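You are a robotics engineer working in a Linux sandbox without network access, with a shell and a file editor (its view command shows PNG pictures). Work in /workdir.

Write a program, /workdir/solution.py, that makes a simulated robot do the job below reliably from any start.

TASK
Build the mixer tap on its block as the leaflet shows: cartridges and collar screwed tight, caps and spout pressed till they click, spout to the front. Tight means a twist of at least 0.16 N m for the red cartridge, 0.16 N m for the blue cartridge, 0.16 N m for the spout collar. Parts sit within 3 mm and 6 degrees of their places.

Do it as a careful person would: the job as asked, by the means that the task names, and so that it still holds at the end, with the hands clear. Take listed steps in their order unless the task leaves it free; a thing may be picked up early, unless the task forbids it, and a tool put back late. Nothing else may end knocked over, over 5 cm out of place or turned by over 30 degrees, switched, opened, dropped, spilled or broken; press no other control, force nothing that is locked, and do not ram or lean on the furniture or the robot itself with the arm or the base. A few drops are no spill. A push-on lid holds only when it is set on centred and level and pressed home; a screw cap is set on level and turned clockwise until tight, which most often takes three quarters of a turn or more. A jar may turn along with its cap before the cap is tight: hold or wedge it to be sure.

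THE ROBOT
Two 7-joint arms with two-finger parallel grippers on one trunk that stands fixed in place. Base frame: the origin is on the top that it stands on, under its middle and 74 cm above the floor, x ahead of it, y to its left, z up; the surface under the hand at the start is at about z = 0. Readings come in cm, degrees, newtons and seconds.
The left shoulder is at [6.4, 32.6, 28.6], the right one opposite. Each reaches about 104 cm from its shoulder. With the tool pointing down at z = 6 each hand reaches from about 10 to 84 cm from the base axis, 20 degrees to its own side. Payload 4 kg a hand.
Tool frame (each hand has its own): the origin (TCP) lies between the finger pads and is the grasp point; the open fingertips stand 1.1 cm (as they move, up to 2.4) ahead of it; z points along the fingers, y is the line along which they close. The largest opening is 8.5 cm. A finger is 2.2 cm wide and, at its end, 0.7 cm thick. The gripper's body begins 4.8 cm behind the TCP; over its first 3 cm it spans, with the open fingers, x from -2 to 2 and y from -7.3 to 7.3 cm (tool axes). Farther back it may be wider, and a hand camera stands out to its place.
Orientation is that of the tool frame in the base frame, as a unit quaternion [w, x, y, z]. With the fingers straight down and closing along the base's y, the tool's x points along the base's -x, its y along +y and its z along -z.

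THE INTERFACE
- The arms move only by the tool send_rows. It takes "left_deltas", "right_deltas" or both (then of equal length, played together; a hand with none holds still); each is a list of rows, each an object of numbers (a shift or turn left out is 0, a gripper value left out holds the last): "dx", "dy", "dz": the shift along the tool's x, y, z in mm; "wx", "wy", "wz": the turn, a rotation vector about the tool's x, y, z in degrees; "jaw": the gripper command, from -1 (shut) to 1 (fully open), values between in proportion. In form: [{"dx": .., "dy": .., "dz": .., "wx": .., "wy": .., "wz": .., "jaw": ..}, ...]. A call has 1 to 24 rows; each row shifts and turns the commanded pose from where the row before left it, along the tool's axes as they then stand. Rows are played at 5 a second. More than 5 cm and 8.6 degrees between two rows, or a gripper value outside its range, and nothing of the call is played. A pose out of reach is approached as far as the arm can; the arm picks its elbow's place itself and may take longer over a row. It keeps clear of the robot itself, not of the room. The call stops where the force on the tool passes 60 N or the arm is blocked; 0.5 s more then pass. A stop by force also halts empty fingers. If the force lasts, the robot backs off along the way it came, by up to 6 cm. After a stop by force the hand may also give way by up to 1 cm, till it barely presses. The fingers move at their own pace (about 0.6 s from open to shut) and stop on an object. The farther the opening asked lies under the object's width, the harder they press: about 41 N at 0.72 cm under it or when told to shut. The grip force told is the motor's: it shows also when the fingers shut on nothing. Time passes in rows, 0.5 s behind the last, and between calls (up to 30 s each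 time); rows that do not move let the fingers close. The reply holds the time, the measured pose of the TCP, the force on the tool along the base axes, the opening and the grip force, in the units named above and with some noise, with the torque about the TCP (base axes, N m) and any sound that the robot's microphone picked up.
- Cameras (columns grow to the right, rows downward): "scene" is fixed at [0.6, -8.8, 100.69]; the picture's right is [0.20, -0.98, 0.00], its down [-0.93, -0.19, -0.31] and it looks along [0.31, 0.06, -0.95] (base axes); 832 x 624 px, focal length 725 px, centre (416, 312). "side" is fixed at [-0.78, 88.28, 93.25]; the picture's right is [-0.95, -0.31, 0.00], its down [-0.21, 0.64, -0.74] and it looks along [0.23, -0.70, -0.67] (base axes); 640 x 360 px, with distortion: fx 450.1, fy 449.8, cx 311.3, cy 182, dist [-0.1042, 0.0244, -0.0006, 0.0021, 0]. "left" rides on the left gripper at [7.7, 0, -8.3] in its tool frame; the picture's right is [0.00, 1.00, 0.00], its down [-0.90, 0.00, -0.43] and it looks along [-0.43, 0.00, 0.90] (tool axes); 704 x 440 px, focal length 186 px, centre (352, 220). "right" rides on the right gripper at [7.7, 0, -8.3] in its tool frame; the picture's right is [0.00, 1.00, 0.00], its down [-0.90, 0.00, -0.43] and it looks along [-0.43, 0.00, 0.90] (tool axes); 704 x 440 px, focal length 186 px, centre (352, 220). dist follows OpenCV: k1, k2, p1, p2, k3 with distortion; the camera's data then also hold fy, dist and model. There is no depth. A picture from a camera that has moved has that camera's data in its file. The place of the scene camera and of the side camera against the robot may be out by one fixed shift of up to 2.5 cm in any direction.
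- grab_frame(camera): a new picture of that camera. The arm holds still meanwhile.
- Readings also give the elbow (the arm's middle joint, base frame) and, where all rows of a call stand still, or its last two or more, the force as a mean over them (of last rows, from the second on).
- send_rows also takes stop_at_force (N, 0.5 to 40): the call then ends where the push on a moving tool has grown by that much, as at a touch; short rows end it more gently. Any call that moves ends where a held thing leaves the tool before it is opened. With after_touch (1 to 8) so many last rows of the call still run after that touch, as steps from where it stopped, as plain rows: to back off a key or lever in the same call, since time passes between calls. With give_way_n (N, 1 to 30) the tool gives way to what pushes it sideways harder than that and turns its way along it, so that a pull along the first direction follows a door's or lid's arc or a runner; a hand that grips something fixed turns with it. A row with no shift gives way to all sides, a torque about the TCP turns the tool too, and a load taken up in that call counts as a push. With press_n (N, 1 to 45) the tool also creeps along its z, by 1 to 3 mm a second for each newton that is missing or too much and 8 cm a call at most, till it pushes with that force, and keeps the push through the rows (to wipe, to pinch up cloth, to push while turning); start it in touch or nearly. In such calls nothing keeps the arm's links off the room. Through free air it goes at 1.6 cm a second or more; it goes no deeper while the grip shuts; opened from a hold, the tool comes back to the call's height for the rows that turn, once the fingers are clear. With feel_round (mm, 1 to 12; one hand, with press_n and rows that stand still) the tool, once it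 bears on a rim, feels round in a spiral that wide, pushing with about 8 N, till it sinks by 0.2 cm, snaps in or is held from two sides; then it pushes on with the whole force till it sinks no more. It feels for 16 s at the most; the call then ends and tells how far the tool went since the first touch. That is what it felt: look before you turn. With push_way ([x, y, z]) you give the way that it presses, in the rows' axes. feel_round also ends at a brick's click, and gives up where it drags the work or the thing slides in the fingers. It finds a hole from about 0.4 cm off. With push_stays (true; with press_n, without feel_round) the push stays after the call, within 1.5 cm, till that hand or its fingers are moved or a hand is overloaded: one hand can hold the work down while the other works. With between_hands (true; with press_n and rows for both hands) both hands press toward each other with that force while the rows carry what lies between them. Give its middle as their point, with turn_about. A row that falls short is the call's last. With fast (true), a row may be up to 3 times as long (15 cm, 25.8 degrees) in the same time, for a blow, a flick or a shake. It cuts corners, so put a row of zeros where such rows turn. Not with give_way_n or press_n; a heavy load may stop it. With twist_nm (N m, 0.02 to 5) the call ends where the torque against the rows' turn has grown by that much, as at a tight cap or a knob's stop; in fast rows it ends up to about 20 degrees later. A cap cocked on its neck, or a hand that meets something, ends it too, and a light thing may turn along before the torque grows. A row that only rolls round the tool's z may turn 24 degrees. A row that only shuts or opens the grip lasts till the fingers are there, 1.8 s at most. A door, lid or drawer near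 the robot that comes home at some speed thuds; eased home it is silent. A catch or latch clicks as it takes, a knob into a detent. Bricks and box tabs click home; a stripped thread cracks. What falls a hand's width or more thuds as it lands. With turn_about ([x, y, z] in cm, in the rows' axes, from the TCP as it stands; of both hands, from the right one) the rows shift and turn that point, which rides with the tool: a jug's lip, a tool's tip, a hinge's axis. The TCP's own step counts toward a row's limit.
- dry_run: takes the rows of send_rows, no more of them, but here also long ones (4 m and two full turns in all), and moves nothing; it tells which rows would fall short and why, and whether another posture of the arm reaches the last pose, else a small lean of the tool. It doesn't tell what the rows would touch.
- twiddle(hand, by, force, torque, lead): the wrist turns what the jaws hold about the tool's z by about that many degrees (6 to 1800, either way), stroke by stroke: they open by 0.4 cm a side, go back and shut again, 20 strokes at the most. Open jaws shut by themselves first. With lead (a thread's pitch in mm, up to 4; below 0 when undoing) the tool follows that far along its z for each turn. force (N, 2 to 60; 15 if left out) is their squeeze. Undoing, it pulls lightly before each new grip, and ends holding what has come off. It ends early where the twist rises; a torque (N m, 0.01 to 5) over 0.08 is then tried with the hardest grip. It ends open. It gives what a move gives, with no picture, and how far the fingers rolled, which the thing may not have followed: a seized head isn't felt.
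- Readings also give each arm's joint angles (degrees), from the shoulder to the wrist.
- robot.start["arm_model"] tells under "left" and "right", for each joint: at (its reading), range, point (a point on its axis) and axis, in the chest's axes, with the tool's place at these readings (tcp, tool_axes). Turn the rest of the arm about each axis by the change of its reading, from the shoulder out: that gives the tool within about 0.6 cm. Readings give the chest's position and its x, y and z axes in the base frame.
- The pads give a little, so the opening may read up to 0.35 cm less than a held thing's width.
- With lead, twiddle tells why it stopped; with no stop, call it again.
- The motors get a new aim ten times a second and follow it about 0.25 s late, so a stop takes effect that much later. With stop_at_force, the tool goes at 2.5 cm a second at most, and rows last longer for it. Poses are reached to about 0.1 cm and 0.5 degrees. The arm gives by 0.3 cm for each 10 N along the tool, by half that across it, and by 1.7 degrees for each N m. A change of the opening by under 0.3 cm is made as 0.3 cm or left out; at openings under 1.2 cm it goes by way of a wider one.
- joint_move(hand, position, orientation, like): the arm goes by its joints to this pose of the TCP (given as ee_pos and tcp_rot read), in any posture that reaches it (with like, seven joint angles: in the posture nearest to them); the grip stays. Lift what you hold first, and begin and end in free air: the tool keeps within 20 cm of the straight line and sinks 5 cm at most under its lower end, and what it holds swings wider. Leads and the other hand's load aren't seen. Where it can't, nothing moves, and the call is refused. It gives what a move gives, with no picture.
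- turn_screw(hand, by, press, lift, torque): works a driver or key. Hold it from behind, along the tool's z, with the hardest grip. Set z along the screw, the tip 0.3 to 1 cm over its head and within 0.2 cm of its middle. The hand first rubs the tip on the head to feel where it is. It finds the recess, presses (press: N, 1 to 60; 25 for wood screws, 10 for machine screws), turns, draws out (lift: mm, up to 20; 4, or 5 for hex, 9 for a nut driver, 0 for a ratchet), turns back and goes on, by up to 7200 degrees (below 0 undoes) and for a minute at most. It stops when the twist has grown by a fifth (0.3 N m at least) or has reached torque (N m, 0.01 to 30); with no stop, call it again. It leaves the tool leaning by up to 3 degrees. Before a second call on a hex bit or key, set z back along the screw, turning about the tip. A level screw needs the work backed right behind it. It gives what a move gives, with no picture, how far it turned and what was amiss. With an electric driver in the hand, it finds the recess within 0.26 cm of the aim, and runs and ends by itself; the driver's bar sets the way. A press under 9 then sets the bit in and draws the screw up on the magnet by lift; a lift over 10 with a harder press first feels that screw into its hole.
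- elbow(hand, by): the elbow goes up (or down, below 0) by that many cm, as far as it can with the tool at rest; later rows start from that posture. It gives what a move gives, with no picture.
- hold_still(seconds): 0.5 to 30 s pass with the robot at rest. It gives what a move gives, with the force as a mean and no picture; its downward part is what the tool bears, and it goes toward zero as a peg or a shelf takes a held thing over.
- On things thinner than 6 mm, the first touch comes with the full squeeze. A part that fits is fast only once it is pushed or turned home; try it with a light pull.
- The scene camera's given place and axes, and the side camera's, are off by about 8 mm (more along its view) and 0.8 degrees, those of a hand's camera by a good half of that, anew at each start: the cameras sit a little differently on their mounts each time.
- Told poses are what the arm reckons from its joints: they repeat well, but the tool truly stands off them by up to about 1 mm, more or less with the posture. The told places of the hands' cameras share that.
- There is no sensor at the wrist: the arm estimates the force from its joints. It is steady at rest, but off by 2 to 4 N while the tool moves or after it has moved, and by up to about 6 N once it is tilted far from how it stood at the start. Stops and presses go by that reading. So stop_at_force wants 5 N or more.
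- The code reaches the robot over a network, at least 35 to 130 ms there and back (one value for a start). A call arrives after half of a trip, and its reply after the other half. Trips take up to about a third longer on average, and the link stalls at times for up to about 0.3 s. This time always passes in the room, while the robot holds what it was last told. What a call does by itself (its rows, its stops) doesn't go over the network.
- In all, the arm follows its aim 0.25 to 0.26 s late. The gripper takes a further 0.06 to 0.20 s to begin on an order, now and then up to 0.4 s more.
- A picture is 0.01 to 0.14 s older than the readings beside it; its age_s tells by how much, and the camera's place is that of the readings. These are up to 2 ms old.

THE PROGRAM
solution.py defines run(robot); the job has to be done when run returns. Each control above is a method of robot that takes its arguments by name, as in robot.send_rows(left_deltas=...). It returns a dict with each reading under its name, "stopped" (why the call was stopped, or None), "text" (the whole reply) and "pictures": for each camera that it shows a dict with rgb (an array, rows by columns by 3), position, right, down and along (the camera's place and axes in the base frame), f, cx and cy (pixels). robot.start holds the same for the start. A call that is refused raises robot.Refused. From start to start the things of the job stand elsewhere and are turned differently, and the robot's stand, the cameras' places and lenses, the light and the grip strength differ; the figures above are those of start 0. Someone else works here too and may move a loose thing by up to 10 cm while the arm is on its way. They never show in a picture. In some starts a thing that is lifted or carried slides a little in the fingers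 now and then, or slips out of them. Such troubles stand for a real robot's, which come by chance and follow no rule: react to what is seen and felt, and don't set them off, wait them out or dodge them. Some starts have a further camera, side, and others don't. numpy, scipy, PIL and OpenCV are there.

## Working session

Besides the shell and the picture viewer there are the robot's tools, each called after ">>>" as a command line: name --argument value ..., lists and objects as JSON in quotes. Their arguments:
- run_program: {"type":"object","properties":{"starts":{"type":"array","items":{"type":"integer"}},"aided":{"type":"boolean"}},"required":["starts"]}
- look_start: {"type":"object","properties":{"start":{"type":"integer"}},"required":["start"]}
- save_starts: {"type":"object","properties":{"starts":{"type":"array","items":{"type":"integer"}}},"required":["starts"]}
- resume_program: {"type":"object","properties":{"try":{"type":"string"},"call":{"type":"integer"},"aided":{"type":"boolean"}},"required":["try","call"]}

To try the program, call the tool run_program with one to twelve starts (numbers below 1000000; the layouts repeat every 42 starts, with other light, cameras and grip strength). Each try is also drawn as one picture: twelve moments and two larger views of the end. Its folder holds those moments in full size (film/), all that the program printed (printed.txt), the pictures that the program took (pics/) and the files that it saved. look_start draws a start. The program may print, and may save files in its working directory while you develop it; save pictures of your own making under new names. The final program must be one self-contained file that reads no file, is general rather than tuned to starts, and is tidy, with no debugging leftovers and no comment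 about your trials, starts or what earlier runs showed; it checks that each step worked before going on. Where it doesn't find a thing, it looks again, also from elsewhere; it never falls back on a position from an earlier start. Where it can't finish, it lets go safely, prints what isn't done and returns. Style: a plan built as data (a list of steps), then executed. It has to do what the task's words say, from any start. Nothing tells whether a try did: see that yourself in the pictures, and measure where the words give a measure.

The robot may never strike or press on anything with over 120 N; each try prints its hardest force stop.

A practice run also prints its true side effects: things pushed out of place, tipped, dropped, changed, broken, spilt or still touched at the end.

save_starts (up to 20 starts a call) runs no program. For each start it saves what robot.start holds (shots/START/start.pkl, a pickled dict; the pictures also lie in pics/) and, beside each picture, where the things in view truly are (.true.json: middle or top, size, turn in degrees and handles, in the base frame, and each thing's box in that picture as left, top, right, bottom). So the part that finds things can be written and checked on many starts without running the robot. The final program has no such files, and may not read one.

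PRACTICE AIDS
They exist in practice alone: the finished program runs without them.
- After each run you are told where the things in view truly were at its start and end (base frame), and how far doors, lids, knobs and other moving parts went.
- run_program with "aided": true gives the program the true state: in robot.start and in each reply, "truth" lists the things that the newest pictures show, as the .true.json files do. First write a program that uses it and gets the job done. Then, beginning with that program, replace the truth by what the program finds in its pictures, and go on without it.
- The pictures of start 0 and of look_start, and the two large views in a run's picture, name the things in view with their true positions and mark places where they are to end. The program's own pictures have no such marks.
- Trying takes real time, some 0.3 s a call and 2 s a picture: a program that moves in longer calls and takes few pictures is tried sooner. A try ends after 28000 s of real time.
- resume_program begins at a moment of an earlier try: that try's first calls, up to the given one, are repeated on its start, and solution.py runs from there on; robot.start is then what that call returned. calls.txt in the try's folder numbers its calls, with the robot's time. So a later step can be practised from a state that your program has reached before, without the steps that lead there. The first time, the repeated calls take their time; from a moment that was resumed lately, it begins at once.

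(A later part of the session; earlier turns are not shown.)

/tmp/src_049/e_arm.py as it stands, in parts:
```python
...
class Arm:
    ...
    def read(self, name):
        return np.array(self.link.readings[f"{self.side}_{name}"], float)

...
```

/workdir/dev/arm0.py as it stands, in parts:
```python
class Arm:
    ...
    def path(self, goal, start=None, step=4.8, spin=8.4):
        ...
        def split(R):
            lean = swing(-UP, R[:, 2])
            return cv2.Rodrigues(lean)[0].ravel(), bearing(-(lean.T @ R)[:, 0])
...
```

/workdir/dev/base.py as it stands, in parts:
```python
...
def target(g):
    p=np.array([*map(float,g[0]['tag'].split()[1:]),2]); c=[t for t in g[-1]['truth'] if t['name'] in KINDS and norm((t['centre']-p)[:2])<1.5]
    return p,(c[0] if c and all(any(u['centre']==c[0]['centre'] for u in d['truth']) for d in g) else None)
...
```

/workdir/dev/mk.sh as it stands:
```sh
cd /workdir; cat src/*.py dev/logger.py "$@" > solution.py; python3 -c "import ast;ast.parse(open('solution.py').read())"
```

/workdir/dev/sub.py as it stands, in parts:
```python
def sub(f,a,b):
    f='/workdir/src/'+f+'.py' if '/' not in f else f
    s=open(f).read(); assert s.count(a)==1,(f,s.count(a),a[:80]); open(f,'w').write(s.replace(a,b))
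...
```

```bash
cd /workdir; cat src/h_grip.py src/i_handle.py src/k_plan.py | head -c 29900
```

```text
# ----------------------------------------------------------------------------------------------
# Choosing a grip
# ----------------------------------------------------------------------------------------------

@dataclass
class Grip:
    arm: Arm
    tool: Pose            # where the tool stands when the fingers shut
    hold: Pose            # the part's pose in the tool's frame
    opening: float        # with which they come
    way: np.ndarray       # from there to where the hand waits above the part
    cost: float


def ways_to_hold(kind, pitches, for_fitting):
    """Poses of the tool in a part's own frame, each with a cost. For fitting, the fingers leave the part's foot free."""
    low, high = kind.band
    tip = tip_reach(kind.width)
    line = np.linspace(low, high, 21)[:, None] * UP
    asides = (0, -0.35, 0.35, -0.65, 0.65) if kind.round else (0,)
    for pitch, aside, deeper in itertools.product(pitches, asides, (0, -0.2, 0.15, 0.35, 0.7, -0.45, -1.1)):
        axes = tool_axes(0, pitch)
        depth = (high - low) / 2 * abs(np.cos(np.radians(pitch))) + deeper
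        tool = Pose((low + high) / 2 * UP - axes @ [aside, 0, tip - depth], axes)
        x, _, z = tool.inverse()(line).T
        touched = np.mean((np.abs(x) < 1.0) & (z < tip)) * (high - low)
        too_low = low - tool([[-1.1, 0, tip], [1.1, 0, tip]])[:, 2].min()
        if touched > 0.36 and not (for_fitting and too_low > 0.12):
            yield 2 * (1 - touched / (high - low)) + abs(aside) + abs(pitch) / 30 + 0.3 * abs(deeper), tool


def is_ground(solid):
    return isinstance(solid, Slab) and solid.high <= MAT.high and solid.frame.axis[2] > 0.99


def hand_gaps(tools, balls, solids, shift=(0, 0, 0)):
    """The least gap between the hand and the solids, for each pose of the tool."""
    points = balls[:, :3] @ np.array([tool.R.T for tool in tools]) + (np.array([tool.p for tool in tools]) + shift)[:, None]
    return np.min([(solid.distance(points) - balls[:, 3]).min(-1) for solid in solids], axis=0)


def alike(a, b, within):
    return norm((a.p - b.p)[:2]) < within and np.trace(a.R.T @ b.R) > 2.6


def can_leave(bench, arm, tool, solids):
    """Whether the arm has room there, and can rise high enough to carry a part off."""
    for z in np.arange(tool.p[2], max(21, tool.p[2] + 1), 2):
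        angles, needed = arm.posture(Pose(at_height(tool.p, z), tool.R)), min(0.3 + 0.1 * (z - tool.p[2]), 0.9)
        if angles is None or z <= max(15, tool.p[2]) and gaps(arm_balls(arm, angles, WRIST), solids).min() < needed:
            return False
    return not any(alike(tool, goal, 5) for goal in bench.dead_ends)


def grip_options(part, pitches, for_fitting):
    """Poses of the tool on a part, the cheapest first. Those that hold it alike share a number."""
    kind, frames, stretches = part.kind, [part.pose], [offset(0)]
    if kind is SPOUT and not for_fitting:
        kind = FALLEN_SPOUT
        stretches += [Pose(ARCH, turn(Y, angle)) @ offset(-BEND, 0, -np.mean(kind.band)) for angle in range(20, 171, 30)]
    if kind.round and part.tilt > 3:
        frames = [Pose(part.pose.p, turn(UP, bearing(part.pose.axis)) @ turn(Y, part.tilt))]
    if kind.reversible and part.tilt > 60:
        frames.append(frames[0] @ Pose(kind.height * UP, turn(X, 180)))
    options = []
    for number, ((cost, tool), stretch) in enumerate(itertools.product(ways_to_hold(kind, pitches, for_fitting), stretches)):
        for frame, spin in itertools.product(frames, kind.spins):
            hold = (stretch @ level((0, 0), spin) @ tool).inverse()
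            pose = frame @ hold.inverse()
            if abs(pose.R[2, 1]) < 0.55 and pose.axis[2] < -0.25:
                options.append((cost + 1 + pose.axis[2] + 3 * abs(pose.R[2, 1]), pose, hold, (number, 0 if kind.round else spin)))
    return sorted(options, key=lambda option: option[0])


def choose_grip(bench, arm, part, pitches, for_fitting, suits):
    """The best grip that is clear of everything else and gives a hold that suits, or None."""
    kind, options, verdicts = part.kind, grip_options(part, pitches, for_fitting), {}
    solids = bench.solids(arm, but=part)
    ground = [replace(solid, half=np.add(solid.half, 0.08)) for solid in solids if is_ground(solid)]
    others = near([solid for solid in solids if not is_ground(solid)], part.middle, 30)
    best = (np.inf, None)
    for start in range(0, len(options), 360):
        costs, tools, holds, numbers = zip(*options[start:start + 360])
        if costs[0] > best[0]:
            break
        postures = [arm.posture(tool) if verdicts.get(number, True) else None for tool, number in zip(tools, numbers)]
        able = np.array([angles is not None for angles in postures]) & (hand_gaps(tools, hand_balls(kind.width), ground) > 0.12)
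        for margin, slanted in itertools.product((1.3, 0.7), (False, True)):
            ways = kind.headroom * np.array([-tool.axis if slanted else UP for tool in tools])
            balls = hand_balls(kind.width + margin)
            keep, room = np.flatnonzero(able & (hand_gaps(tools, balls, ground) > 0.12)), np.full(len(tools), np.inf)
            for shifts in (0 * ways, 0.3 * ways, 0.6 * ways, ways, ways + 4 * UP, ways + 9 * UP):
                if len(keep):
                    room[keep] = np.minimum(room[keep], hand_gaps([tools[k] for k in keep], balls, others, shifts[keep]))
                    keep = keep[room[keep] > 0.15]
            for k in keep:
                roll = postures[k][6]
                cost = costs[k] + 1.3 - margin + 0.05 * slanted + 1.5 * max(0, 1 - room[k]) + abs(roll) / 400 + abs(roll - arm.angles[6]) / 1000
                cost += 0.6 * sum(alike(tool, tools[k], 2) for tool in bench.grips_tried)
                if cost < best[0] and numbers[k] not in verdicts:
                    verdicts[numbers[k]] = bool(suits(holds[k]))
                if (cost < best[0] and verdicts[numbers[k]] and gaps(arm_balls(arm, postures[k], WRIST), solids).min() > 0.3
                        and can_leave(bench, arm, tools[k].shifted(ways[k]), solids)):
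                    best = cost, Grip(arm, tools[k], holds[k], kind.width + margin, ways[k], cost)
    return best[1]


# ----------------------------------------------------------------------------------------------
# Taking parts up and setting them down
# ----------------------------------------------------------------------------------------------

def take(bench, part, grip):
    arm, kind = grip.arm, part.kind
    bench.grips_tried.append(grip.tool)
    bench.go(arm, grip.tool.shifted(grip.way))
    arm.jaws(grip.opening)
    shift, clear = sighted(kind, part.pose, arm.look(), near(backdrop(bench, but=part), part.middle, 12))
    shift = shift * (kind is not SPOUT)
    if clear < 0.12 or norm(shift) > 0.4:
        part.merit = 0.0
        raise Trouble(f"the {kind.name} is not where it was seen")
    grip.tool, part.pose = grip.tool.shifted(0.5 * shift), part.pose.shifted(0.5 * shift)
    if arm.feel(grip.tool, 0.35) and norm(arm.pose.p - grip.tool.p) > 0.15:
        raise Trouble(f"the fingers met something beside the {kind.name}")
    arm.shut_on(kind)
    if not arm.gripping or abs(arm.opening - kind.width) > 0.4:
        arm.jaws(grip.opening)
        raise Trouble(f"the fingers did not shut on the {kind.name}")
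    arm.load, part.held = part, True
    arm.hold = grip.hold.shifted(arm.pose.inverse()(grip.tool.p) * [1, 0, 1])
    unhindered(arm.nudge(max(kind.headroom, 4.5) * unit(grip.way), 1.0))
    if not arm.gripping:
        raise Trouble(f"the {kind.name} has slipped")


def sighted(kind, pose, view, screens):
    """By how much a view shows a part shifted on the level, and how clearly it shows it there."""
    shifts = grid(0.9, 0.07)
    scores = scan(kind.pieces, [view], pose.p[None], pose.R[None], shifts, screens, 0.15)[0]
    shift = shifts[(scores * np.where(norm(shifts) < 0.25, 1.4, 1)).argmax()]
    found = refine(kind.pieces, pose.shifted(shift), [view], (0.2, 0.2, 0, 0, 0, 0), screens, (1.5, 1, 1))
    return found.p - pose.p, agreement(kind.pieces, found, [view], screens)


def foot(arm):
    return (arm.pose @ arm.hold).p[2]


def lower_to(arm, z, slack):
    """Lowers the part till its foot is within the slack of this height; feels for the way where it is held up."""
    arm.feel_down(foot(arm) - z, 0.25)
    for width in (3, 6):
        if foot(arm) > z + slack:
            arm.press(8, 2, feel_round=width)
            arm.feel_down(foot(arm) - z)
    if foot(arm) > z + slack:
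        raise Trouble(f"the {arm.load.kind.name} does not go into its place")


def stem_in(arm, z):
    """Lowers the spout's foot to this height in the mouth under it. The spout swings easily between the fingers,
    so the mouth is sought by light touches along that line."""
    over, across = arm.aim, arm.aim.R[:, 1]
    for y, x in itertools.product((0, 0.25, -0.25), sorted(np.linspace(-1.2, 1.2, 11), key=abs)):
        swung = x * np.cross(across, UP)
        unhindered(arm.home_in(over.shifted(swung + y * across)))
        arm.feel_down(foot(arm) - z + 0.15)
        if foot(arm) < z:
            return arm.nudge(-swung, 0.1, stop_at_force=10)
        arm.rise(over.p[2] - arm.pose.p[2])
    raise Trouble("the spout's stem does not find its way in")


def let_go(arm, pose, fitted=False):
    """Opens the fingers a little and draws them up and off the part, which ends in this pose."""
    part = arm.load
    arm.jaws(max(part.kind.width + 0.8, arm.opening))
    arm.load, part.held, part.pose, part.fitted = None, False, pose, fitted
    if part.kind is SPOUT and arm.aim.axis[2] > -0.9:
        unhindered(arm.nudge(-5 * arm.aim.axis, 1.5))
    arm.rise(part.kind.headroom + 0.3)
    arm.jaws(NARROW)


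def spare_places(bench, part, takers):
    """Free places, other than the part's own, from which one of these arms can take it straight from above; the best first."""
    station = middle_of(bench.mats)
    half = norm(bench.mats[0].p - station.p) + MAT.half[1]
    places = station([[x, y, 0] for x in np.arange(-24, 14, 2.0) for y in np.arange(-half, half, 2.0)])
    solids = [solid for solid in bench.solids(but=part) if not is_ground(solid)]
    room = np.min([solid.distance(places + 1.5 * UP) for solid in solids] + [norm(places - blot) - 2 for blot in bench.blots]
                  + [norm(places - part.middle)], axis=0)
    leeway = np.min([solid.distance(places + 14 * UP) for solid in solids if solid.corners()[:, 2].max() > 13], axis=0)
    edge = np.min([np.abs(replace(slab, low=-50, high=50).distance(places)) for slab in bench.surfaces[:2]], axis=0)
    reach = np.min([np.abs(norm((places - arm.shoulder)[:, :2]) - 45) for arm in takers], axis=0)
    order = np.argsort(reach / 8 - np.minimum(room, 8) - np.minimum(leeway, 16) / 2)
    return [at_height(places[k], bench.floor(places[k])) for k in order if room[k] > 5 and edge[k] > 3.2 and reach[k] < 19]


def spout_landings(bench, arm, hold, places, tilt, solids):
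    """Poses of the tool in which the spout is laid flat, or is stood in its holder if it is held by the stem."""
    if tilt:
        balls, obstacles = load_balls(SPOUT.pieces), [solid for solid in solids if not is_ground(solid)]
        for place, yaw, side in itertools.product(places[:60:3], range(0, 360, 30), (90, -90)):
            pose = Pose(place + 1.2 * UP, turn(UP, yaw) @ turn(X, side)) @ offset(0, 0, -np.mean(FALLEN_SPOUT.band))
            tool, spout = pose @ hold.inverse(), carried(balls, pose)
            if (tool.axis[2] < -0.5 and gaps(spout, obstacles).min() > 1.5 and gaps(spout, solids).min() > 0
                    and hand_gaps([tool], hand_balls(SPOUT.width + 0.8), solids)[0] > 0.05 and can_leave(bench, arm, tool, solids)):
                yield tool
    elif hold.inverse()(PADS)[0] < 0.15 or hold.axis[2] < -0.9:
        for spin in sorted(range(-160, 181, 20), key=abs):
            tool = bench.mats[1] @ offset(*HOLDER_PLACE) @ level((0, 0), 180 + spin) @ hold.inverse()
            if all(can_leave(bench, arm, tool.shifted(-back * tool.axis), solids) for back in (0, 5)):
                yield tool


def landing(bench, arm, part, hold, places, tilt):
    """The pose of the tool in which a part so held is set down to rest with this tilt at one of the places, or None."""
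    kind, solids = part.kind, bench.solids(arm, but=part)
    if kind is SPOUT:
        return next(spout_landings(bench, arm, hold, places, tilt, solids), None)
    upright = np.degrees(np.arctan2(hold.axis[0], -hold.axis[2]))
    balls = hand_balls(kind.width + 0.8)
    for lean in (tilt,) if tilt else range(0, kind.lean + 1, 10):
        pitch = upright - (np.copysign(lean, upright) if tilt else np.clip(upright, -lean, lean))
        turns = [tool_axes(yaw, pitch) for yaw in range(0, 360, 20)]
        rise = underside(kind, turns[0] @ hold.R) + 0.05
        tools = [Pose(rise * UP - R @ hold(kind.height / 2 * UP), R) for R in turns]
        fall = max(0.1 - (carried(balls, tools[0]) @ [0, 0, 1, -1]).min(), 0)
        if fall > (0.5 if tilt else 0) or abs(pitch) > 72:
            continue
        tools = [tool.shifted(fall * UP) for tool in tools]
        for place in places[:60:3]:
            room = np.min([hand_gaps(tools, balls, [solid for solid in near(solids, place, 40) if not is_ground(solid)], place + z * UP) for z in (0, 4, 9)], axis=0)
            for k in np.argsort(-np.minimum(room, 4), kind="stable"):
                tool = tools[k].shifted(place)
                if room[k] > 1.5 and can_leave(bench, arm, tool, solids) and hand_gaps([tool], balls, solids)[0] > 0.05:
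                    return tool


def set_down(bench, arm, takers):
    """Stands the part in the hand on a spare place, or else lays it there."""
    part, places = arm.load, spare_places(bench, arm.load, takers)
    tool = next(filter(None, (landing(bench, arm, part, arm.hold, places, tilt) for tilt in (0, 90, 180))), None)
    if tool is None:
        raise NoWay(f"there is no place for the {part.kind.name}")
    pose = tool @ arm.hold
    if part.kind is SPOUT and pose.axis[2] > 0.5:
        bench.go(arm, tool.shifted((HOLDER.high + 2) * UP))
        stem_in(arm, MAT.high + 1.5)
        arm.feel_down(foot(arm) - MAT.high)
        return let_go(arm, pose)
    bench.go(arm, tool.shifted((part.kind.headroom - 1) * UP))
    arm.feel(tool.shifted(-0.05 * UP), 0.3)
    middle = pose(part.kind.height / 2 * UP)
    part.merit = max(part.merit, 2 * SURE)
    let_go(arm, Pose(at_height(middle, bench.floor(middle)), swing(pose.axis, UP) @ pose.R) if pose.axis[2] > 0.5 else pose)


def best_grip(bench, part, pitches, for_fitting, suits):
    """A grip by the nearest arm that has a good one."""
    grips = []
    for arm in bench.by_distance(part.middle):
        grips += filter(None, [choose_grip(bench, arm, part, pitches, for_fitting, lambda hold: suits(arm, hold))])
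        if grips and grips[-1].cost < 1.8:
            break
    return min(grips, key=lambda grip: grip.cost, default=None)


def rearrange(bench, part, takers):
    """Moves a part that lies or stands badly to a spare place, upright if it can; else moves a neighbour away."""
    places = spare_places(bench, part, takers)
    others = [other for other in bench.loose if other is not part and other.kind is not SPOUT and other.merit > FAIR and around(part.middle, 9)(other.middle)]
    for each in [part] + sorted(others, key=lambda other: norm(other.middle - part.middle) / min(other.merit, SURE))[:3]:
        pitches = [pitch for pitch in range(-170, 181, 10) if abs(abs(pitch) - each.tilt) < 46]
        for tilt in (0, 90, 180) if each.tilt > 150 else (0, 90) if each.tilt > 60 else () if each.kind is SPOUT else (0,):
            grip = best_grip(bench, each, pitches, False, lambda arm, hold: landing(bench, arm, each, hold, places, tilt))
            if grip:
                take(bench, each, grip)
                return set_down(bench, grip.arm, takers)
    raise Trouble(f"there is no way to take the {part.kind.name}")


def straight_hold(kind):
    _, tool = min(ways_to_hold(kind, (0,), True), key=lambda way: way[0])
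    return (level((0, 0), kind.spins[0]) @ tool).inverse()


def fetch(bench, step):
    """Returns the arm that has taken the step's part so that it can fit it."""
    takers = [arm for arm in bench.working if seats(bench, arm, step, straight_hold(step.kind))] or bench.working
    for _ in range(6):
        part = locate(bench, step.kind)
        grip = part.tilt < 3 and best_grip(bench, part, step.pitches, True, lambda arm, hold: seats(bench, arm, step, hold))
        if grip:
            take(bench, part, grip)
            return grip.arm
        rearrange(bench, part, takers)
    raise Trouble(f"the {step.part} can't be taken as it has to be")


def retake(bench, arm, step, z):
    """Takes a part up again that has fallen onto its socket."""
    hold = straight_hold(step.kind)
    for spin in seats(bench, arm, step, hold)[:1]:
        part = Part(step.kind, step.place(arm, spin, z))
        try:
            take(bench, part, Grip(arm, part.pose @ hold.inverse(), hold, step.kind.width + 1.3, step.kind.headroom * UP, 0))
        finally:
            bench.parts += [part] if part.held else []
    return arm.load is not None


# ----------------------------------------------------------------------------------------------
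# The plan
# ----------------------------------------------------------------------------------------------

SQUARE, FRONT, SLIGHT, LEANING = (0, 90, 180, 270), (-90,), (0, 10, -10), (0, 10, -10, 20, -20)
PLAN = [
    Step("inlet filter", "red", drop_in, 7.2, 4.0, 4.0, pitches=LEANING),
    Step("inlet filter", "blue", drop_in, 7.2, 4.0, 4.0, pitches=LEANING),
    Step("valve seal", "red", drop_in, 7.2, 5.2, 5.2, pitches=SLIGHT),
    Step("valve seal", "blue", drop_in, 7.2, 5.2, 5.2, pitches=SLIGHT),
    Step("red cartridge", "red", screw_on, 7.2, 6.75, 6.35),
    Step("blue cartridge", "blue", screw_on, 7.2, 6.75, 6.35),
    Step("chrome shroud", "red", press_on, 12.2, 4.0, 4.0),
    Step("chrome shroud", "blue", press_on, 12.2, 4.0, 4.0),
    Step("cross handle", "red", press_on, 12.2, 9.6, 9.6, SQUARE),
    Step("cross handle", "blue", press_on, 12.2, 9.6, 9.6, SQUARE),
    Step("red index cap", "red", click_on, 12.2, 11.6, 11.4),
    Step("blue index cap", "blue", click_on, 12.2, 11.6, 11.4),
    Step("spout seal", "spout", drop_in, 6.6, 4.0, 4.0, pitches=SLIGHT),
    Step("spout bush", "spout", press_on, 6.6, 6.25, 5.0),
    Step("spout collar", "spout", screw_on, 6.6, 5.85, 5.4),
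    Step("spout", "spout", plug_in, 7.3, 5.15, 5.0, FRONT, (0, 8, -8, 15, -15)),
]


def free_hands(bench):
    """After a mishap: sets down what is still held, and looks for what has fallen. Returns the arm and the place
    of a fall after which the part does not show."""
    for arm in bench.working:
        part, place = arm.load, arm.pose.p
        if part and arm.gripping:
            arm.rise(max(13.5 - foot(arm), 1) if part.kind is not SPOUT else max(9 - foot(arm), 1))
            set_down(bench, arm, bench.working)
        elif part or arm.opening > NARROW + 0.3:
            arm.load = None
            if part:
                bench.parts.remove(part)
                arm.jaws(part.kind.width + 0.8)
            arm.rise(np.clip(CEILING - place[2], 1, 9))
            arm.jaws(NARROW)
            if part and not turns_up(bench, part.kind, place):
                return arm, place
    return None, None


def attempt(bench, step):
    """A part that has fallen over its socket may have landed on it or in it."""
    arm, place = free_hands(bench)
    if arm and around(place, 4)(bench.block(SOCKETS[step.socket])):
        if step.fit is drop_in:
            if settles(bench, arm, step):
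                return bench.parts.append(Part(step.kind, step.place(arm, 0, step.home), fitted=True))
        elif retake(bench, arm, step, step.rests):
            return step.fit(bench, arm, step)
    step.fit(bench, fetch(bench, step), step)


def persist(what, action, *arguments):
    for tries_left in reversed(range(10)):
        try:
            return action(*arguments)
        except Trouble as trouble:
            if isinstance(trouble, Lost) or not tries_left:
                raise
            print(f"{what}: {trouble}; trying again")


def run(robot):
    bench, to_do = Bench(robot), list(PLAN)
    try:
        bench.find_station()
        for arm in sorted(bench.arms, key=lambda arm: middle_of(bench.mats).inverse()(arm.shoulder)[0]):
            persist("getting ready", bench.make_ready, arm)
        for arm in bench.working:
            persist("viewing the block", bench.gauge, arm)
        persist("viewing the mats", survey, bench)
        while to_do:
            persist(to_do[0], attempt, bench, to_do[0])
            to_do.pop(0)
            bench.parts = [part for part in bench.parts if part.fitted or any(step.kind is part.kind for step in to_do)]
            bench.dead_ends.clear()
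        print("The tap is built.")
    except Trouble as trouble:
        print(f"Stopped: {trouble}. Not done:", "; ".join(map(str, to_do)))
        with suppress(Trouble):
            persist("letting go", free_hands, bench)
    for arm in bench.working:
        with suppress(Trouble):
            bench.rest(arm)
```

```bash
cd /workdir; cat src/j_fit.py | head -c 29900; cat dev/logger.py dev/spy.py | head -80
```

```text
# ----------------------------------------------------------------------------------------------
# Fitting parts
# ----------------------------------------------------------------------------------------------

LEAD, TIGHT = 1.5, 0.35     # the threads' pitch in mm, and the twist in N m that they are given
FORCES = (8, 18, 28, 37, 45, 52)


@dataclass
class Step:
    part: str
    socket: str
    fit: callable
    enter: float          # the height of the part's foot as it first meets what it goes into or onto,
    rests: float          # when it has gone as far as it goes by itself,
    home: float           # and when it is in place
    spins: tuple = ANY    # the turns against the block in which it may end
    pitches: tuple = (0,)

    def __str__(self):
        return f"{self.part} ({self.socket} socket)"

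    @property
    def kind(self):
        return KINDS[self.part]

    @property
    def top(self):
        """The height at which the fingertips bear on the fitted part, or on the rim above it."""
        return max(self.home + (2.72 if self.kind.pieces is CARTRIDGE else self.kind.height), SOCKETS[self.socket][2])

    def place(self, arm, spin, z):
        return arm.block @ Pose(at_height(SOCKETS[self.socket], z), turn(UP, spin))

    def deepest(self, hold):
        """How low the part's foot can be brought before the fingertips would meet the socket's rim."""
        tips = hold.inverse()([[x, 0, tip_reach(self.kind.width)] for x in (-1.1, 1.1)])[:, 2].min()
        return max(self.home, SOCKETS[self.socket][2] + 0.1 - tips) if self.kind.width < 3.4 else self.home


def seats(bench, arm, step, hold):
    """The turns in which the arm has room to fit a part so held. For a thread: the turns of a whole stroke, in order."""
    low, balls, rim = step.deepest(hold), hand_balls(step.kind.width + 2), arm.block(SOCKETS[step.socket])
    solids = [solid for solid in bench.solids(arm) if isinstance(solid, Slab) or not around(rim, 3)(solid.frame.p)]
    tools = [step.place(arm, spin, low) @ hold.inverse() for spin in step.spins]
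    found = []
    for spin, tool, room in zip(step.spins, tools, hand_gaps(tools, balls, near(solids, rim, 40))):
        angles = arm.posture(tool)
        if angles is None or angles[2] and step.fit is screw_on:
            continue
        if (room > 0.3 and arm.posture(tool.shifted((step.enter - low + 7) * UP)) is not None
                and gaps(arm_balls(arm, angles, WRIST), solids).min() > 1):
            found.append((angles[6], spin, room))
    if step.fit is not screw_on:
        return [spin for roll, spin, room in sorted(found, key=lambda seat: abs(seat[0] - arm.angles[6]) / 90 + abs(seat[0]) / 120 - min(seat[2], 2))]
    found.sort()
    strokes = [found[k:k + count] for count in range(16, 5, -1) for k in range(len(found) - count + 1)
               if found[k + count - 1][0] - found[k][0] < 10 * count - 5]
    return [spin for _, spin, _ in min(strokes, key=lambda stroke: abs(stroke[0][0] + stroke[-1][0]) - 400 * len(stroke), default=[])]


def check_hold(arm, view):
    """Sees that the part still sits between the fingers as it was taken."""
    kind, pose, (x, y, _) = arm.load.kind, view.tool @ arm.hold, view.tool.R.T
    places, shifts = pose.p - np.outer(np.arange(0, min(kind.height, 3.5), 0.25), UP), np.outer(np.arange(-1.2, 1.21, 0.04), x)
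    scores = scan(kind.pieces, [view], places, np.tile(pose.R, (len(places), 1, 1)), shifts, spacing=0.15)
    scores[0, norm(shifts) < 0.25] *= 1.5
    slid, cell = np.unravel_index(scores.argmax(), scores.shape)
    found = refine(kind.pieces, Pose(places[slid] + shifts[cell], pose.R), [view], [[*0.15 * x, 0, 0, 0], [*0.03 * y, 0, 0, 0], [0, 0, 0, *y]])
    if slid or norm(found.p - pose.p) > 0.27 or agreement(kind.pieces, found, [view]) < 0.13:
        raise Trouble(f"the {kind.name} has slid in the fingers")


def check_swing(bench, arm, over):
    """Learns how far the spout has swung between the fingers. Its foot is a mirror, so it is viewed against several backgrounds."""
    def fit(angle):
        return sum(agreement([FOOT], view.tool @ holds[angle], [view], spacing=0.08) for view in views) - abs(angle) / 100

    for _ in range(4):
        views = []
        for tool in (over @ offset(x, y) @ arm.hold.inverse() for x, y in ((-0.3, 2.5), (-6, 0), (-1.3, -2.5))):
            if arm.posture(tool) is not None and hand_gaps([tool], bench.hand(arm), bench.solids(arm))[0] > 0.3:
                unhindered(arm.glide(tool, 1.5))
                views.append(arm.look())
        holds = {angle: Pose(PADS, turn(Y, angle)) @ arm.hold.shifted(-PADS) for angle in np.linspace(-12, 12, 121)}
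        swung = max(holds, key=fit)
        arm.hold = holds[swung]
        unhindered(arm.glide(over @ arm.hold.inverse(), 1.5))
        if abs(swung) < 1.5:
            return
    raise Trouble("the spout does not hold still in the fingers")


def check_socket(bench, arm, step, view):
    """Follows the block, which may have crept under the work on it or been moved."""
    fitted = [piece for part in bench.parts if part.fitted for piece in part.pieces]
    screens = placed(arm.load.kind.pieces, view.tool @ arm.hold) + placed(BODY[1:2], arm.block) + fitted
    block = refine(MARKS, arm.block, [view], (0.2, 0.2, 0, 0, 0, 0.3), screens)
    if agreement(MARKS, block, [view], screens) < 0.25 or norm(block.p - arm.block.p) > 0.35:
        bench.follow_block(arm)
        return False
    rim = offset(*arm.block(SOCKETS[step.socket]))
    if not near(fitted, rim.p + 0.2 * UP, 0.4):
        found = refine([RINGS[step.socket]], rim, [view], (0.2, 0.2, 0, 0, 0, 0), screens, spacing=0.1)
        arm.block = arm.block.shifted(0.5 * (found.p - rim.p))
    return True


def line_up(bench, arm, step, above=0.5):
    """Brings the part to just over its place, and returns the turns that suit it."""
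    for _ in range(3):
        spins = seats(bench, arm, step, arm.hold)
        if not spins:
            break
        bench.go(arm, step.place(arm, spins[0], step.enter + 3) @ arm.hold.inverse())
        view = arm.look()
        if step.kind is not SPOUT:
            check_hold(arm, view)
        if check_socket(bench, arm, step, view):
            unhindered(arm.home_in(step.place(arm, spins[0], step.enter + above) @ arm.hold.inverse()))
            return spins
    raise Trouble(f"the {step.part} can't be brought over its place")


def leave(arm, step, spin):
    let_go(arm, step.place(arm, spin, step.home), fitted=True)


def press_top(arm, step, forces, enough=None, tips=1.2):
    """Presses on the fitted part with the fingertips, harder each time till that is enough; tells whether the part is down."""
    def excess():
        return arm.pose.p[2] - tip_reach(tips) - step.top

    arm.jaws(tips)
    over = at_height(arm.block(SOCKETS[step.socket]), step.top + tip_reach(tips) + step.rests - step.home + 1.5)
    arm.home_in(Pose(over, swing(arm.aim.axis, -UP) @ arm.aim.R))
    arm.feel_down(excess() + 0.4, 0.25)
    for force in forces if excess() > -0.3 else ():
        arm.press(force)
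        if enough() if enough else excess() < 0.08:
            break
    down = -0.3 < excess() < 0.2
    if arm.opening > tips + 0.4:
        arm.jaws(arm.opening + 0.8)
    arm.rise(4)
    return down


def lies_in_bore(bench, arm, step):
    """Whether the step's part shows at its depth in the socket. The look also pins the socket down."""
    rim = arm.block(SOCKETS[step.socket])
    views = [view for side in (-2.4, 2.4) for view in bench.look_from([arm], rim + side * arm.block.R[:, 1] + 11 * UP, rim, (0, -15, -30))]
    ring = refine([RINGS[step.socket]], offset(*rim), views, (0.2, 0.2, 0.1, 0, 0, 0), spacing=0.1)
    screens, arm.block = placed([RINGS[step.socket]], ring), arm.block.shifted(0.8 * at_height(ring.p - rim, 0))
    pose = refine(step.kind.pieces, ring.shifted((step.home - rim[2]) * UP), views, (0.1, 0.1, 0.05, 0, 0, 0), screens, (2, 1.5, 1))
    coloured = step.kind.paint in HUES
    return paint_score(step.kind, pose, views, screens) > 0 if coloured else agreement(step.kind.pieces, pose, views, screens) > 0.27


def settles(bench, arm, step):
    """Whether the step's part lies in the bore, if need be after a tap on the mouth."""
    if lies_in_bore(bench, arm, step):
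        return True
    hold = straight_hold(step.kind)
    for spin in seats(bench, arm, step, hold)[:1]:
        bench.go(arm, step.place(arm, spin, step.enter + 3) @ hold.inverse())
        press_top(arm, step, FORCES[:2], tips=step.kind.width - 1.3)
    return lies_in_bore(bench, arm, step)


def enters(arm, step, spin):
    """Lowers the part into the mouth bit by bit and keeps it centred; tells whether it gets there without bearing on the rim."""
    forces = []
    for z in (step.enter + 0.28, *np.linspace(step.enter + 0.12, max(step.deepest(arm.hold), step.enter - 0.27), 6)):
        goal = step.place(arm, spin, z) @ arm.hold.inverse()
        unhindered(arm.glide(Pose(at_height(arm.aim.p + 0.5 * (goal.p - arm.pose.p), goal.p[2]), goal.R)))
        forces.append(arm.read("contact_force")[2])
        if forces[-1] > max(forces[:3]) + 1.6:
            return False
    return True


def drop_in(bench, arm, step):
    """Starts the part in the bore and lets it sink. It would cock if let go on the rim, so one that stays up is lifted off again."""
    spin, part = line_up(bench, arm, step)[0], arm.load
    if not enters(arm, step, spin):
        raise Trouble(f"the {step.part} does not go into the bore")
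    arm.jaws(step.kind.width + 0.8)
    arm.shut_on(step.kind)
    if arm.gripping:
        raise Trouble(f"the {step.part} has stayed on the rim")
    leave(arm, step, spin)
    if not settles(bench, arm, step):
        bench.parts.remove(part)
        raise (Trouble if turns_up(bench, step.kind, part.pose.p, SURE) else Lost)(f"the {step.part} does not lie in its socket")


def press_on(bench, arm, step):
    spin = line_up(bench, arm, step)[0]
    lower_to(arm, step.rests - 0.05, 0.35)
    leave(arm, step, spin)
    if not press_top(arm, step, FORCES):
        raise Lost(f"the {step.part} does not go home")


def click_on(bench, arm, step):
    spin, clicked = line_up(bench, arm, step)[0], arm.link.listen()
    lower_to(arm, step.home, step.rests - step.home + 0.3)
    if not clicked():
        arm.press(FORCES[1])
    leave(arm, step, spin)
    if not clicked():
        press_top(arm, step, FORCES[2:], clicked)
    if not clicked():
        raise Lost(f"the {step.part} has not clicked")


def press_arch(arm, spout, enough):
    """Presses on the top of the spout's arch with shut fingers, toward its socket so that the stem does not jam there."""
    crown = spout([BEND, 0, SPOUT.height])
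    over = Pose(crown + (tip_reach(0) + 1.5) * UP, swing(arm.aim.axis, -UP) @ arm.aim.R)
    arm.rise(over.p[2] - arm.pose.p[2])
    arm.jaws(0)
    arm.home_in(over, 0.1)
    for force in FORCES[1:] if arm.feel_down(3.5) else ():
        arm.press(force, way=unit(spout(-6 * UP) - crown))
        if enough():
            break
    if arm.opening > 0.8:
        arm.jaws(SPOUT.width + 0.8)
    arm.rise(4)
    arm.jaws(NARROW)


def plug_in(bench, arm, step):
    """Seeks the mouth by light touches, and pushes the stem home: in the fingers as far as they hold it, then from above."""
    def stands():
        return clicked() or abs(foot(arm) - step.rests) < 0.6

    clicked = arm.link.listen()
    for aside in ((0, 0), (0.15, 0), (-0.15, 0), (0, 0.15), (0, -0.15), (0.3, 0), (-0.3, 0)):
        spin = line_up(bench, arm, step, 3)[0]
        check_swing(bench, arm, step.place(arm, spin, step.enter + 3))
        arm.home_in(step.place(arm, spin, step.enter + 0.5) @ offset(*aside) @ arm.hold.inverse())
        arm.feel_down(foot(arm) - step.home + 1)
        for options in ({}, {}, {"feel_round": 4}):
            if step.rests < foot(arm) < step.enter - 0.45 and not stands():
                arm.press(15, **options)
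        if stands():
            break
        arm.hold = arm.hold @ offset(0, 0, min(step.enter - foot(arm), 0))
        arm.rise(step.enter + 3 - foot(arm))
    else:
        raise Trouble("the spout's stem does not find its way in")
    arm.home_in(step.place(arm, spin, foot(arm)) @ arm.hold.inverse(), 0.08)
    for force in FORCES[1:3]:
        if not clicked():
            arm.press(force)
    leave(arm, step, spin)
    if not clicked():
        press_arch(arm, step.place(arm, spin, step.rests + 0.5), clicked)
    if not clicked():
        raise Lost("the spout has not clicked")


def screw_on(bench, arm, step):
    """Turns the part down stroke by stroke, till a fresh grip too finds it tight."""
    spins = line_up(bench, arm, step)
    lower_to(arm, step.home, step.rests - step.home + 0.2)
    start, stroke, tight = arm.aim, 10 * (len(spins) - 1), 0
    for _ in range(2200 // stroke):
        reply = arm.finish(arm.link.call("twiddle", hand=arm.side, by=stroke, torque=TIGHT, lead=LEAD))
        tight = tight + 1 if "torque asked" in reply["text"] else 0
        arm.roll(wrap(bearing(arm.aim.R[:, 0]) - bearing(start.R[:, 0]) + 90) - 90)
        arm.glide(Pose(at_height(start.p, arm.aim.p[2]), start.R))
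        if tight == 2:
            break
    leave(arm, step, 0)
    if tight < 2 or not press_top(arm, step, FORCES[:1]):
        raise Lost(f"the {step.part} does not screw down")

import time, json, pickle, os
np.set_printoptions(precision=2,suppress=True,linewidth=200)
_log=open('log.txt','w')
def log(*a): print(*a,file=_log,flush=True)
_call=Link.call; _n=[0]; VIEWS=[]; TAG=['']; LINK=[None]
def _logged(s,control,**k):
    LINK[0]=s; t=time.time()
    try: r=_call(s,control,**k)
    except Trouble as e:
        _n[0]+=1; log(_n[0],'REFUSED',str(e)[:300],{a:np.round(v,2).tolist() for a,v in k.items() if a in('position','orientation','like')},s.readings[k.get('hand','left')+'_joint angles']); raise
    _n[0]+=1
    h=k.get('hand') or k.get('camera') or ('left' if 'left_deltas' in k else 'right')
    if control=='grab_frame':
        p=r['pictures'][h]; d={a:v for a,v in p.items() if a!='rgb'}; d['cam']=h; d['tag']=TAG[0]; d['n']=_n[0]; d['truth']=r.get('truth')
        d['file']=sorted((f for f in os.listdir('pics') if f.endswith(h+'.png')),key=lambda f:int(f.split('_')[0]))[-1]
        if h in('left','right'):
            L=s.readings; d['tool']=(np.array(L[h+'_ee_pos']),Rotation.from_quat(np.roll(L[h+'_tcp_rot'],-1)).as_matrix()); d['opening']=L[h+'_opening']
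        VIEWS.append(d); pickle.dump(VIEWS,open('views.pkl','wb')); log(_n[0],'pic',TAG[0],d['file'])
    elif control=='dry_run': log(_n[0],'dry',r['text'][:200].replace('\n',' | '))
    else:
        extra=[l for l in r['text'].split('\n') if not l.startswith(('t:','left_','right_','chest','stops so far','hardest press','stopped')) and 'allow a turn' not in l]
        o={a:v for a,v in k.items() if a not in('hand','left_deltas','right_deltas','position','orientation','like')}
        log(_n[0],h[0],control[:5],o or '','t',r['t'],r[h+'_ee_pos'],'F',r[h+'_contact_force'],'Tz',r[h+'_torque'][2],'o',r[h+'_opening'],round(r[h+'_grasp_force']),*(['q',np.round(r[h+'_joint angles']).astype(int)] if control=='joint_move' else []),(r['stopped'] or '').replace('; the commanded pose is now the measured one',''),*extra)
    return r
Link.call=_logged
def base_calls(n): _n[0]=n

# ---- development only: logs against the truth ----
def _truth(): return next((v['truth'] for v in reversed(VIEWS) if v['truth']),None) or []
def _tnear(name,p,r=2.5):
    for v in reversed(VIEWS[-8:]):
        c=[t for t in v['truth'] or [] if (t['name']==name or name=='spout' and 'swan' in t['name']) and norm((np.array(t['centre'])-p)[:2])<r]
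        if c: return min(c,key=lambda t:norm(np.array(t['centre'])-p))
def _ts(t): return t and f"{t['centre']} tilt {t['tilt']} yaw {t['yaw']} z {t['foot_top_z']}"
def _wrap(name,before=None,after=None):
    f=globals()[name]
    def g(*a,**k):
        old=TAG[0]; x=before and before(*a,**k); t=time.process_time()
        try: r=f(*a,**k)
        except Trouble as e:
            if not hasattr(e,'logged'): log('TROUBLE in',name,':',e); e.logged=1
            raise
        finally: TAG[0]=old
        if after: after(r,x,time.process_time()-t,*a,**k)
        return r
    globals()[name]=g
def _tag(s): TAG[0]=s
def _stock(r,x,dt,bench,views,region,*a):
    T={}
    for v in VIEWS[-len(views):]:
        for t in v['truth'] or []:
            if t['name'] in KINDS: T[t['name'],tuple(np.round(np.array(t['centre'])/2))]=t
    P=[p for p in bench.loose if region(p.middle) and p.kind is not SPOUT]; out=[]
    for t in T.values():
        c=[p for p in P if p.kind.name==t['name'] and norm(p.middle-t['centre'])<1.2]
        if c:
            p=c[0]; P.remove(p); e=norm(p.middle-t['centre']); tt=min(t['tilt'],180-t['tilt']) if p.kind.reversible else t['tilt']
            out.append(f"{t['name'].split()[-1][:3]}{'*'*(t['tilt']>3)}{p.merit:.1f}"+(f" OFF(e{e:.2f} tilt {p.tilt:.0f}/{tt})" if e>.22 or abs(p.tilt-tt)>6 else ''))
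        elif region(np.array(t['centre'])) and not any(q.fitted and q.kind.name==t['name'] and norm(q.middle-t['centre'])<2 for q in bench.parts): out.append(f"MISS({t['name']} t{t['tilt']})")
    log('stock',VIEWS[-1]['n'],f'{dt:.0f}s',*out,*[f'EXTRA({p.kind.name} {p.merit:.1f} {p.middle.round(0)})' for p in P if T],'blots',len(bench.blots))
    if any(p.kind is SPOUT and p.tilt<3 for p in bench.parts): pickle.dump(dict(mats=[(m.p,m.R) for m in bench.mats],block=(bench.block.p,bench.block.R),mounts={a.side:(a.mount.p,a.mount.R) for a in bench.working},spout=[(p.pose.p,p.pose.R) for p in bench.parts if p.kind is SPOUT][0]),open('info.pkl','wb'))
_wrap('take_stock',None,_stock)
_wrap('survey',lambda b,*a:_tag('survey'),lambda r,x,dt,b,*a:log('SURVEYED spout',b.parts[0].pose.p,round(b.parts[0].merit,2),round(bearing(b.parts[0].pose.R[:,0])-bearing(b.mats[1].R[:,0])),f'{dt:.0f}s'))
_wrap('inspect',lambda b,p:_tag(f'inspect {p[0]:.1f} {p[1]:.1f}'))
_wrap('look_around',lambda b,p:(_tag(f'around {p[0]:.1f} {p[1]:.1f}'),log('LOOK AROUND',p)))
_wrap('view_mats',lambda b,a:(_tag('survey'),a and log('RESURVEY',a)))
_wrap('attempt',lambda b,s:log('STEP',s.part,s.socket,'t',LINK[0].readings['t'],'cpu',round(time.process_time())))
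_wrap('take',lambda b,p,g:(_tag('take '+p.kind.name),log('take',p.kind.name,g.arm.side,p.middle,'tilt',round(p.tilt),'tool',round(angle_between(g.tool.axis,-UP)),'hold',g.hold.p,'cost',round(g.cost,1),'| true',_ts(_tnear(p.kind.name,p.middle)))))
_wrap('sighted',None,lambda r,x,dt,k,*a:log('  sighted',r[0][:2],round(r[1],2)))
_wrap('rearrange',lambda b,p,t:log('REARRANGE',p.kind.name))
_wrap('set_down',lambda b,a,t:log('SET DOWN',a.load.kind.name))
_wrap('line_up',lambda b,a,s,*k:_tag('over '+s.part),lambda r,x,dt,b,a,s,*k:log('  lined up; spins',len(r)))
def _hold0(a,v):
    t=_tnear(a.load.kind.name,(v.tool@a.hold)(a.load.kind.height/2*UP),7)
    return a.hold,t and (v.tool.inverse()(t['centre'])-a.hold(a.load.kind.height/2*UP),t['tilt'])
_wrap('check_hold',lambda a,v:(_hold0(a,v),log('  true in hand',_hold0(a,v)[1]))[0],lambda r,x,dt,a,v:_last[0]<.25 and log('  in hand agree',round(_last[0],2)))
_wrap('check_socket',lambda b,a,s,v:a.block.p,lambda r,x,dt,b,a,s,v:(norm(a.block.p-x)>.04 or not r) and log('  socket',r,(a.block.p-x)[:2],round(_last[0],2)))
_wrap('lower_to',None,lambda r,x,dt,a,*k:log('  lowered to',round(foot(a),2),'asked',round(k[0],2)))
_wrap('press_top',None,lambda r,x,dt,*a,**k:log('  pressed top',r))
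```

```bash
cd /workdir; cat > dev/tidy.py <<'EOF'
import ast,re,collections,glob
src=''.join(open(f).read() for f in sorted(glob.glob('src/*.py')))
t=ast.parse(src)
loads=collections.Counter(n.id for n in ast.walk(t) if isinstance(n,ast.Name) and isinstance(n.ctx,ast.Load))
attrs=collections.Counter(n.attr for n in ast.walk(t) if isinstance(n,ast.Attribute) and isinstance(n.ctx,ast.Load))
for n in t.body:
    names=[]
    if isinstance(n,(ast.FunctionDef,ast.ClassDef)): names=[n.name]
    elif isinstance(n,ast.Assign): names=[m.id for x in n.targets for m in ast.walk(x) if isinstance(m,ast.Name)]
    elif isinstance(n,(ast.Import,ast.ImportFrom)): names=[a.asname or a.name for a in n.names]
    for k in names:
        if not loads[k] and k!='run': print('unused global',k)
    if isinstance(n,ast.ClassDef):
        for m in n.body:
            if isinstance(m,ast.FunctionDef) and not m.name.startswith('__') and not attrs[m.name]: print('unused method',n.name,m.name)
            if isinstance(m,ast.AnnAssign) and not attrs[m.target.id]: print('unused field',n.name,m.target.id)
for n in ast.walk(t):
    if isinstance(n,ast.Attribute) and isinstance(n.ctx,ast.Store) and not attrs[n.attr]: print('unused attr',n.attr)
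    if isinstance(n,ast.FunctionDef):
        L={m.id for m in ast.walk(n) if isinstance(m,ast.Name) and isinstance(m.ctx,ast.Load)}
        S={m.id for m in ast.walk(n) if isinstance(m,ast.Name) and isinstance(m.ctx,ast.Store)}|{a.arg for a in n.args.args}
        for k in S-L-{'_','self'}: print('unused local',n.name,k)
import builtins
defined={m.id for m in ast.walk(t) if isinstance(m,ast.Name) and isinstance(m.ctx,ast.Store)}|{m.arg for m in ast.walk(t) if isinstance(m,ast.arg)}|{m.name for m in ast.walk(t) if isinstance(m,(ast.FunctionDef,ast.ClassDef,ast.ExceptHandler))}|{a.asname or a.name for m in ast.walk(t) if isinstance(m,(ast.Import,ast.ImportFrom)) for a in m.names}|set(dir(builtins))
print('undefined',set(loads)-defined)
print('long lines',sum(len(l)>140 for l in src.split('\n')),max(len(l) for l in src.split('\n')))
EOF
python3 dev/tidy.py; cat dev/off.sh; cat dev/n.sh; cat dev/d.sh; ls runs | tail -30
```

```text
unused global ndimage
unused local seats roll
undefined set()
long lines 25 165
cd /workdir; (python3 dev/offline.py $1 > /tmp/a.txt 2>&1 & python3 dev/offline.py $2 > /tmp/b.txt 2>&1; wait; cat /tmp/a.txt /tmp/b.txt | grep -v "~^\|^^\|\^\^" | cut -c1-500 | tail -45)
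# only the steps with something notable
cd /workdir; W=${W:-600} sh dev/d.sh "$@" | grep -v "^[a-z]* [a-z]* [0-9]*:; take [lr] \(p[0-9]* \)\?c[0-9.]*; \(bore 0.[3-9][0-9]*; \|low [0-9.]*; \)OK z[0-9.]*; $" | sed 's/SET DOWN [a-z]* [a-z]*/SD/g;s/REARRANGE [a-z]* [a-z]*/RE/g;s/socket True/sock/g;s/FITTED spout None socket \[[^]]*\]//' | grep -v "^[a-z]* [a-z]* [0-9]*:; \(RE; take [lr] [tp0-9 ]*c[0-9.]*; SD; \)*take [lr] \(p[0-9]* \)\?c[0-9.]*; \(sock [^;]*; \)\?\(bore 0.[3-9][0-9]*; \|low [0-9.]*; \)OK z[0-9.]*; $"
# compact summary, one line per step
cd /workdir; for r in "$@"; do echo "== $r"; grep -v "^[0-9]* pic" runs/$r/log.txt | grep "^[^0-9]\|REFUSED\|thud\|crack" | grep -v "sighted\|lined up\|pressed top True" | awk '!/^stock/ || /MISS|OFF|EXTRA/' | python3 -c "
import sys,re
out=''
for l in sys.stdin:
    l=l.strip()
    if l.startswith('stock'): l='stock '+l.split()[1]+' '+' '.join(re.findall(r'(?:\S+ OFF|MISS|EXTRA)\([^)]*\)',l))
    l=re.sub(r'^STEP (\S+ )?(\S+) (\S+) t (\d+).*',r'\n\2 \3 \4:',l); l=re.sub(r'^STEP (\S+) \S+ (\S+) (\S+) t (\d+).*',r'\n\2 \3 \4:',l)
    l=re.sub(r'^take .* (l|r)(?:eft|ight) \[.*?\] tilt (\d+) tool (\d+).*? cost (\S+).*',r'take \1 t\2 p\3 c\4',l).replace(' t0','').replace(' p0','')
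    if l.startswith('true in hand'):
        v=[float(x) for x in re.findall(r'-?\d+\.?\d*',l)]
        if len(v)==4 and max(map(abs,v[:3]))<.13 and min(v[3],180-v[3])<3: continue
        l='HAND '+str(v)
    m=re.match(r'FITTED.*\[(.*), (.*), (.*)\] tilt (\d+) yaw \S+ z .* socket \[(.*)\]',l)
    if m:
        s=[float(x) for x in m[5].split()]; e=((float(m[1])-s[0])**2+(float(m[2])-s[1])**2)**.5
        l=f'OK z{m[3]}'+(f' TILT {m[4]}' if 2<int(m[4])<178 else '')+(f' e{e:.2f}' if e>.17 else '')
    m=re.match(r'lowered to (\S+) asked',l)
    if m: l='low '+m[1]
    l=re.sub(r'TROUBLE in \w* ?: ','!! ',l).replace('in bore True','bore'); l=re.sub(' +',' ',l)
    out+=l+'; '
print(out)
" | cut -c1-${W:-420}; done
038_start8
038_start84
038_start86
039_start42
039_start44
039_start50
039_start53
040_start13
040_start19
040_start24
040_start25
041_start26
041_start27
041_start29
041_start30
041_start31
041_start32
042_start32
043_start32
044_start32
045_start32
046_start32
047_start29
048_start31
049_start33
049_start34
049_start36
049_start38
049_start39
049_start43
```

```bash
cd /workdir; python3 - <<'EOF'
exec(open('dev/sub.py').read())
import inspect
print(open('dev/sub.py').read()[:600])
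import os,collections
d=collections.defaultdict(list)
for r in sorted(os.listdir('runs')):
    if '_start' in r and os.path.isdir('runs/'+r):
        n,s=r.split('_start'); d[int(s)%42].append(int(n))
print({k:max(d[k]) if d[k] else None for k in range(42)})
EOF
sed -i '/^from scipy import ndimage$/d' src/a_geom.py; sed -i 's/return \[spin for roll, spin, room in sorted(found/return [spin for _, spin, _ in sorted(found/' src/j_fit.py; python3 dev/tidy.py; grep -n ndimage dev/logger.py dev/spy.py
```

```text
def sub(f,a,b):
    f='/workdir/src/'+f+'.py' if '/' not in f else f
    s=open(f).read(); assert s.count(a)==1,(f,s.count(a),a[:80]); open(f,'w').write(s.replace(a,b))
def redef(f,name,text):
    """replaces a top-level def/class (or a method, if text is indented)"""
    import re
    f='/workdir/src/'+f+'.py'; s=open(f).read(); ind=re.match(r' *',text).group() if text else ''
    m=re.search(rf'^{ind}(def|class) {name}\b.*?\n(?=\n*(?:{"|".join(" "*k+chr(92)+"S" for k in range(0,len(ind)+1,4))}|\Z))',s,re.S|re.M); assert m,name
    s=s[:m.start()]+(text.rstrip('\n')+'\n' if text else '')+(s[m
{0: 39, 1: 49, 2: 39, 3: 34, 4: 37, 5: 35, 6: 34, 7: 34, 8: 39, 9: 34, 10: 37, 11: 39, 12: 37, 13: 40, 14: 35, 15: 34, 16: 35, 17: 37, 18: 37, 19: 40, 20: 37, 21: 37, 22: 35, 23: 35, 24: 40, 25: 40, 26: 41, 27: 41, 28: 37, 29: 47, 30: 41, 31: 48, 32: 46, 33: 49, 34: 49, 35: 25, 36: 49, 37: 36, 38: 49, 39: 49, 40: 24, 41: 35}
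undefined set()
long lines 25 165
```

```bash
cd /workdir; sh dev/mk.sh dev/spy.py; rm -rf /tmp/src_050; cp -r src /tmp/src_050
```

```text
(no output)
```

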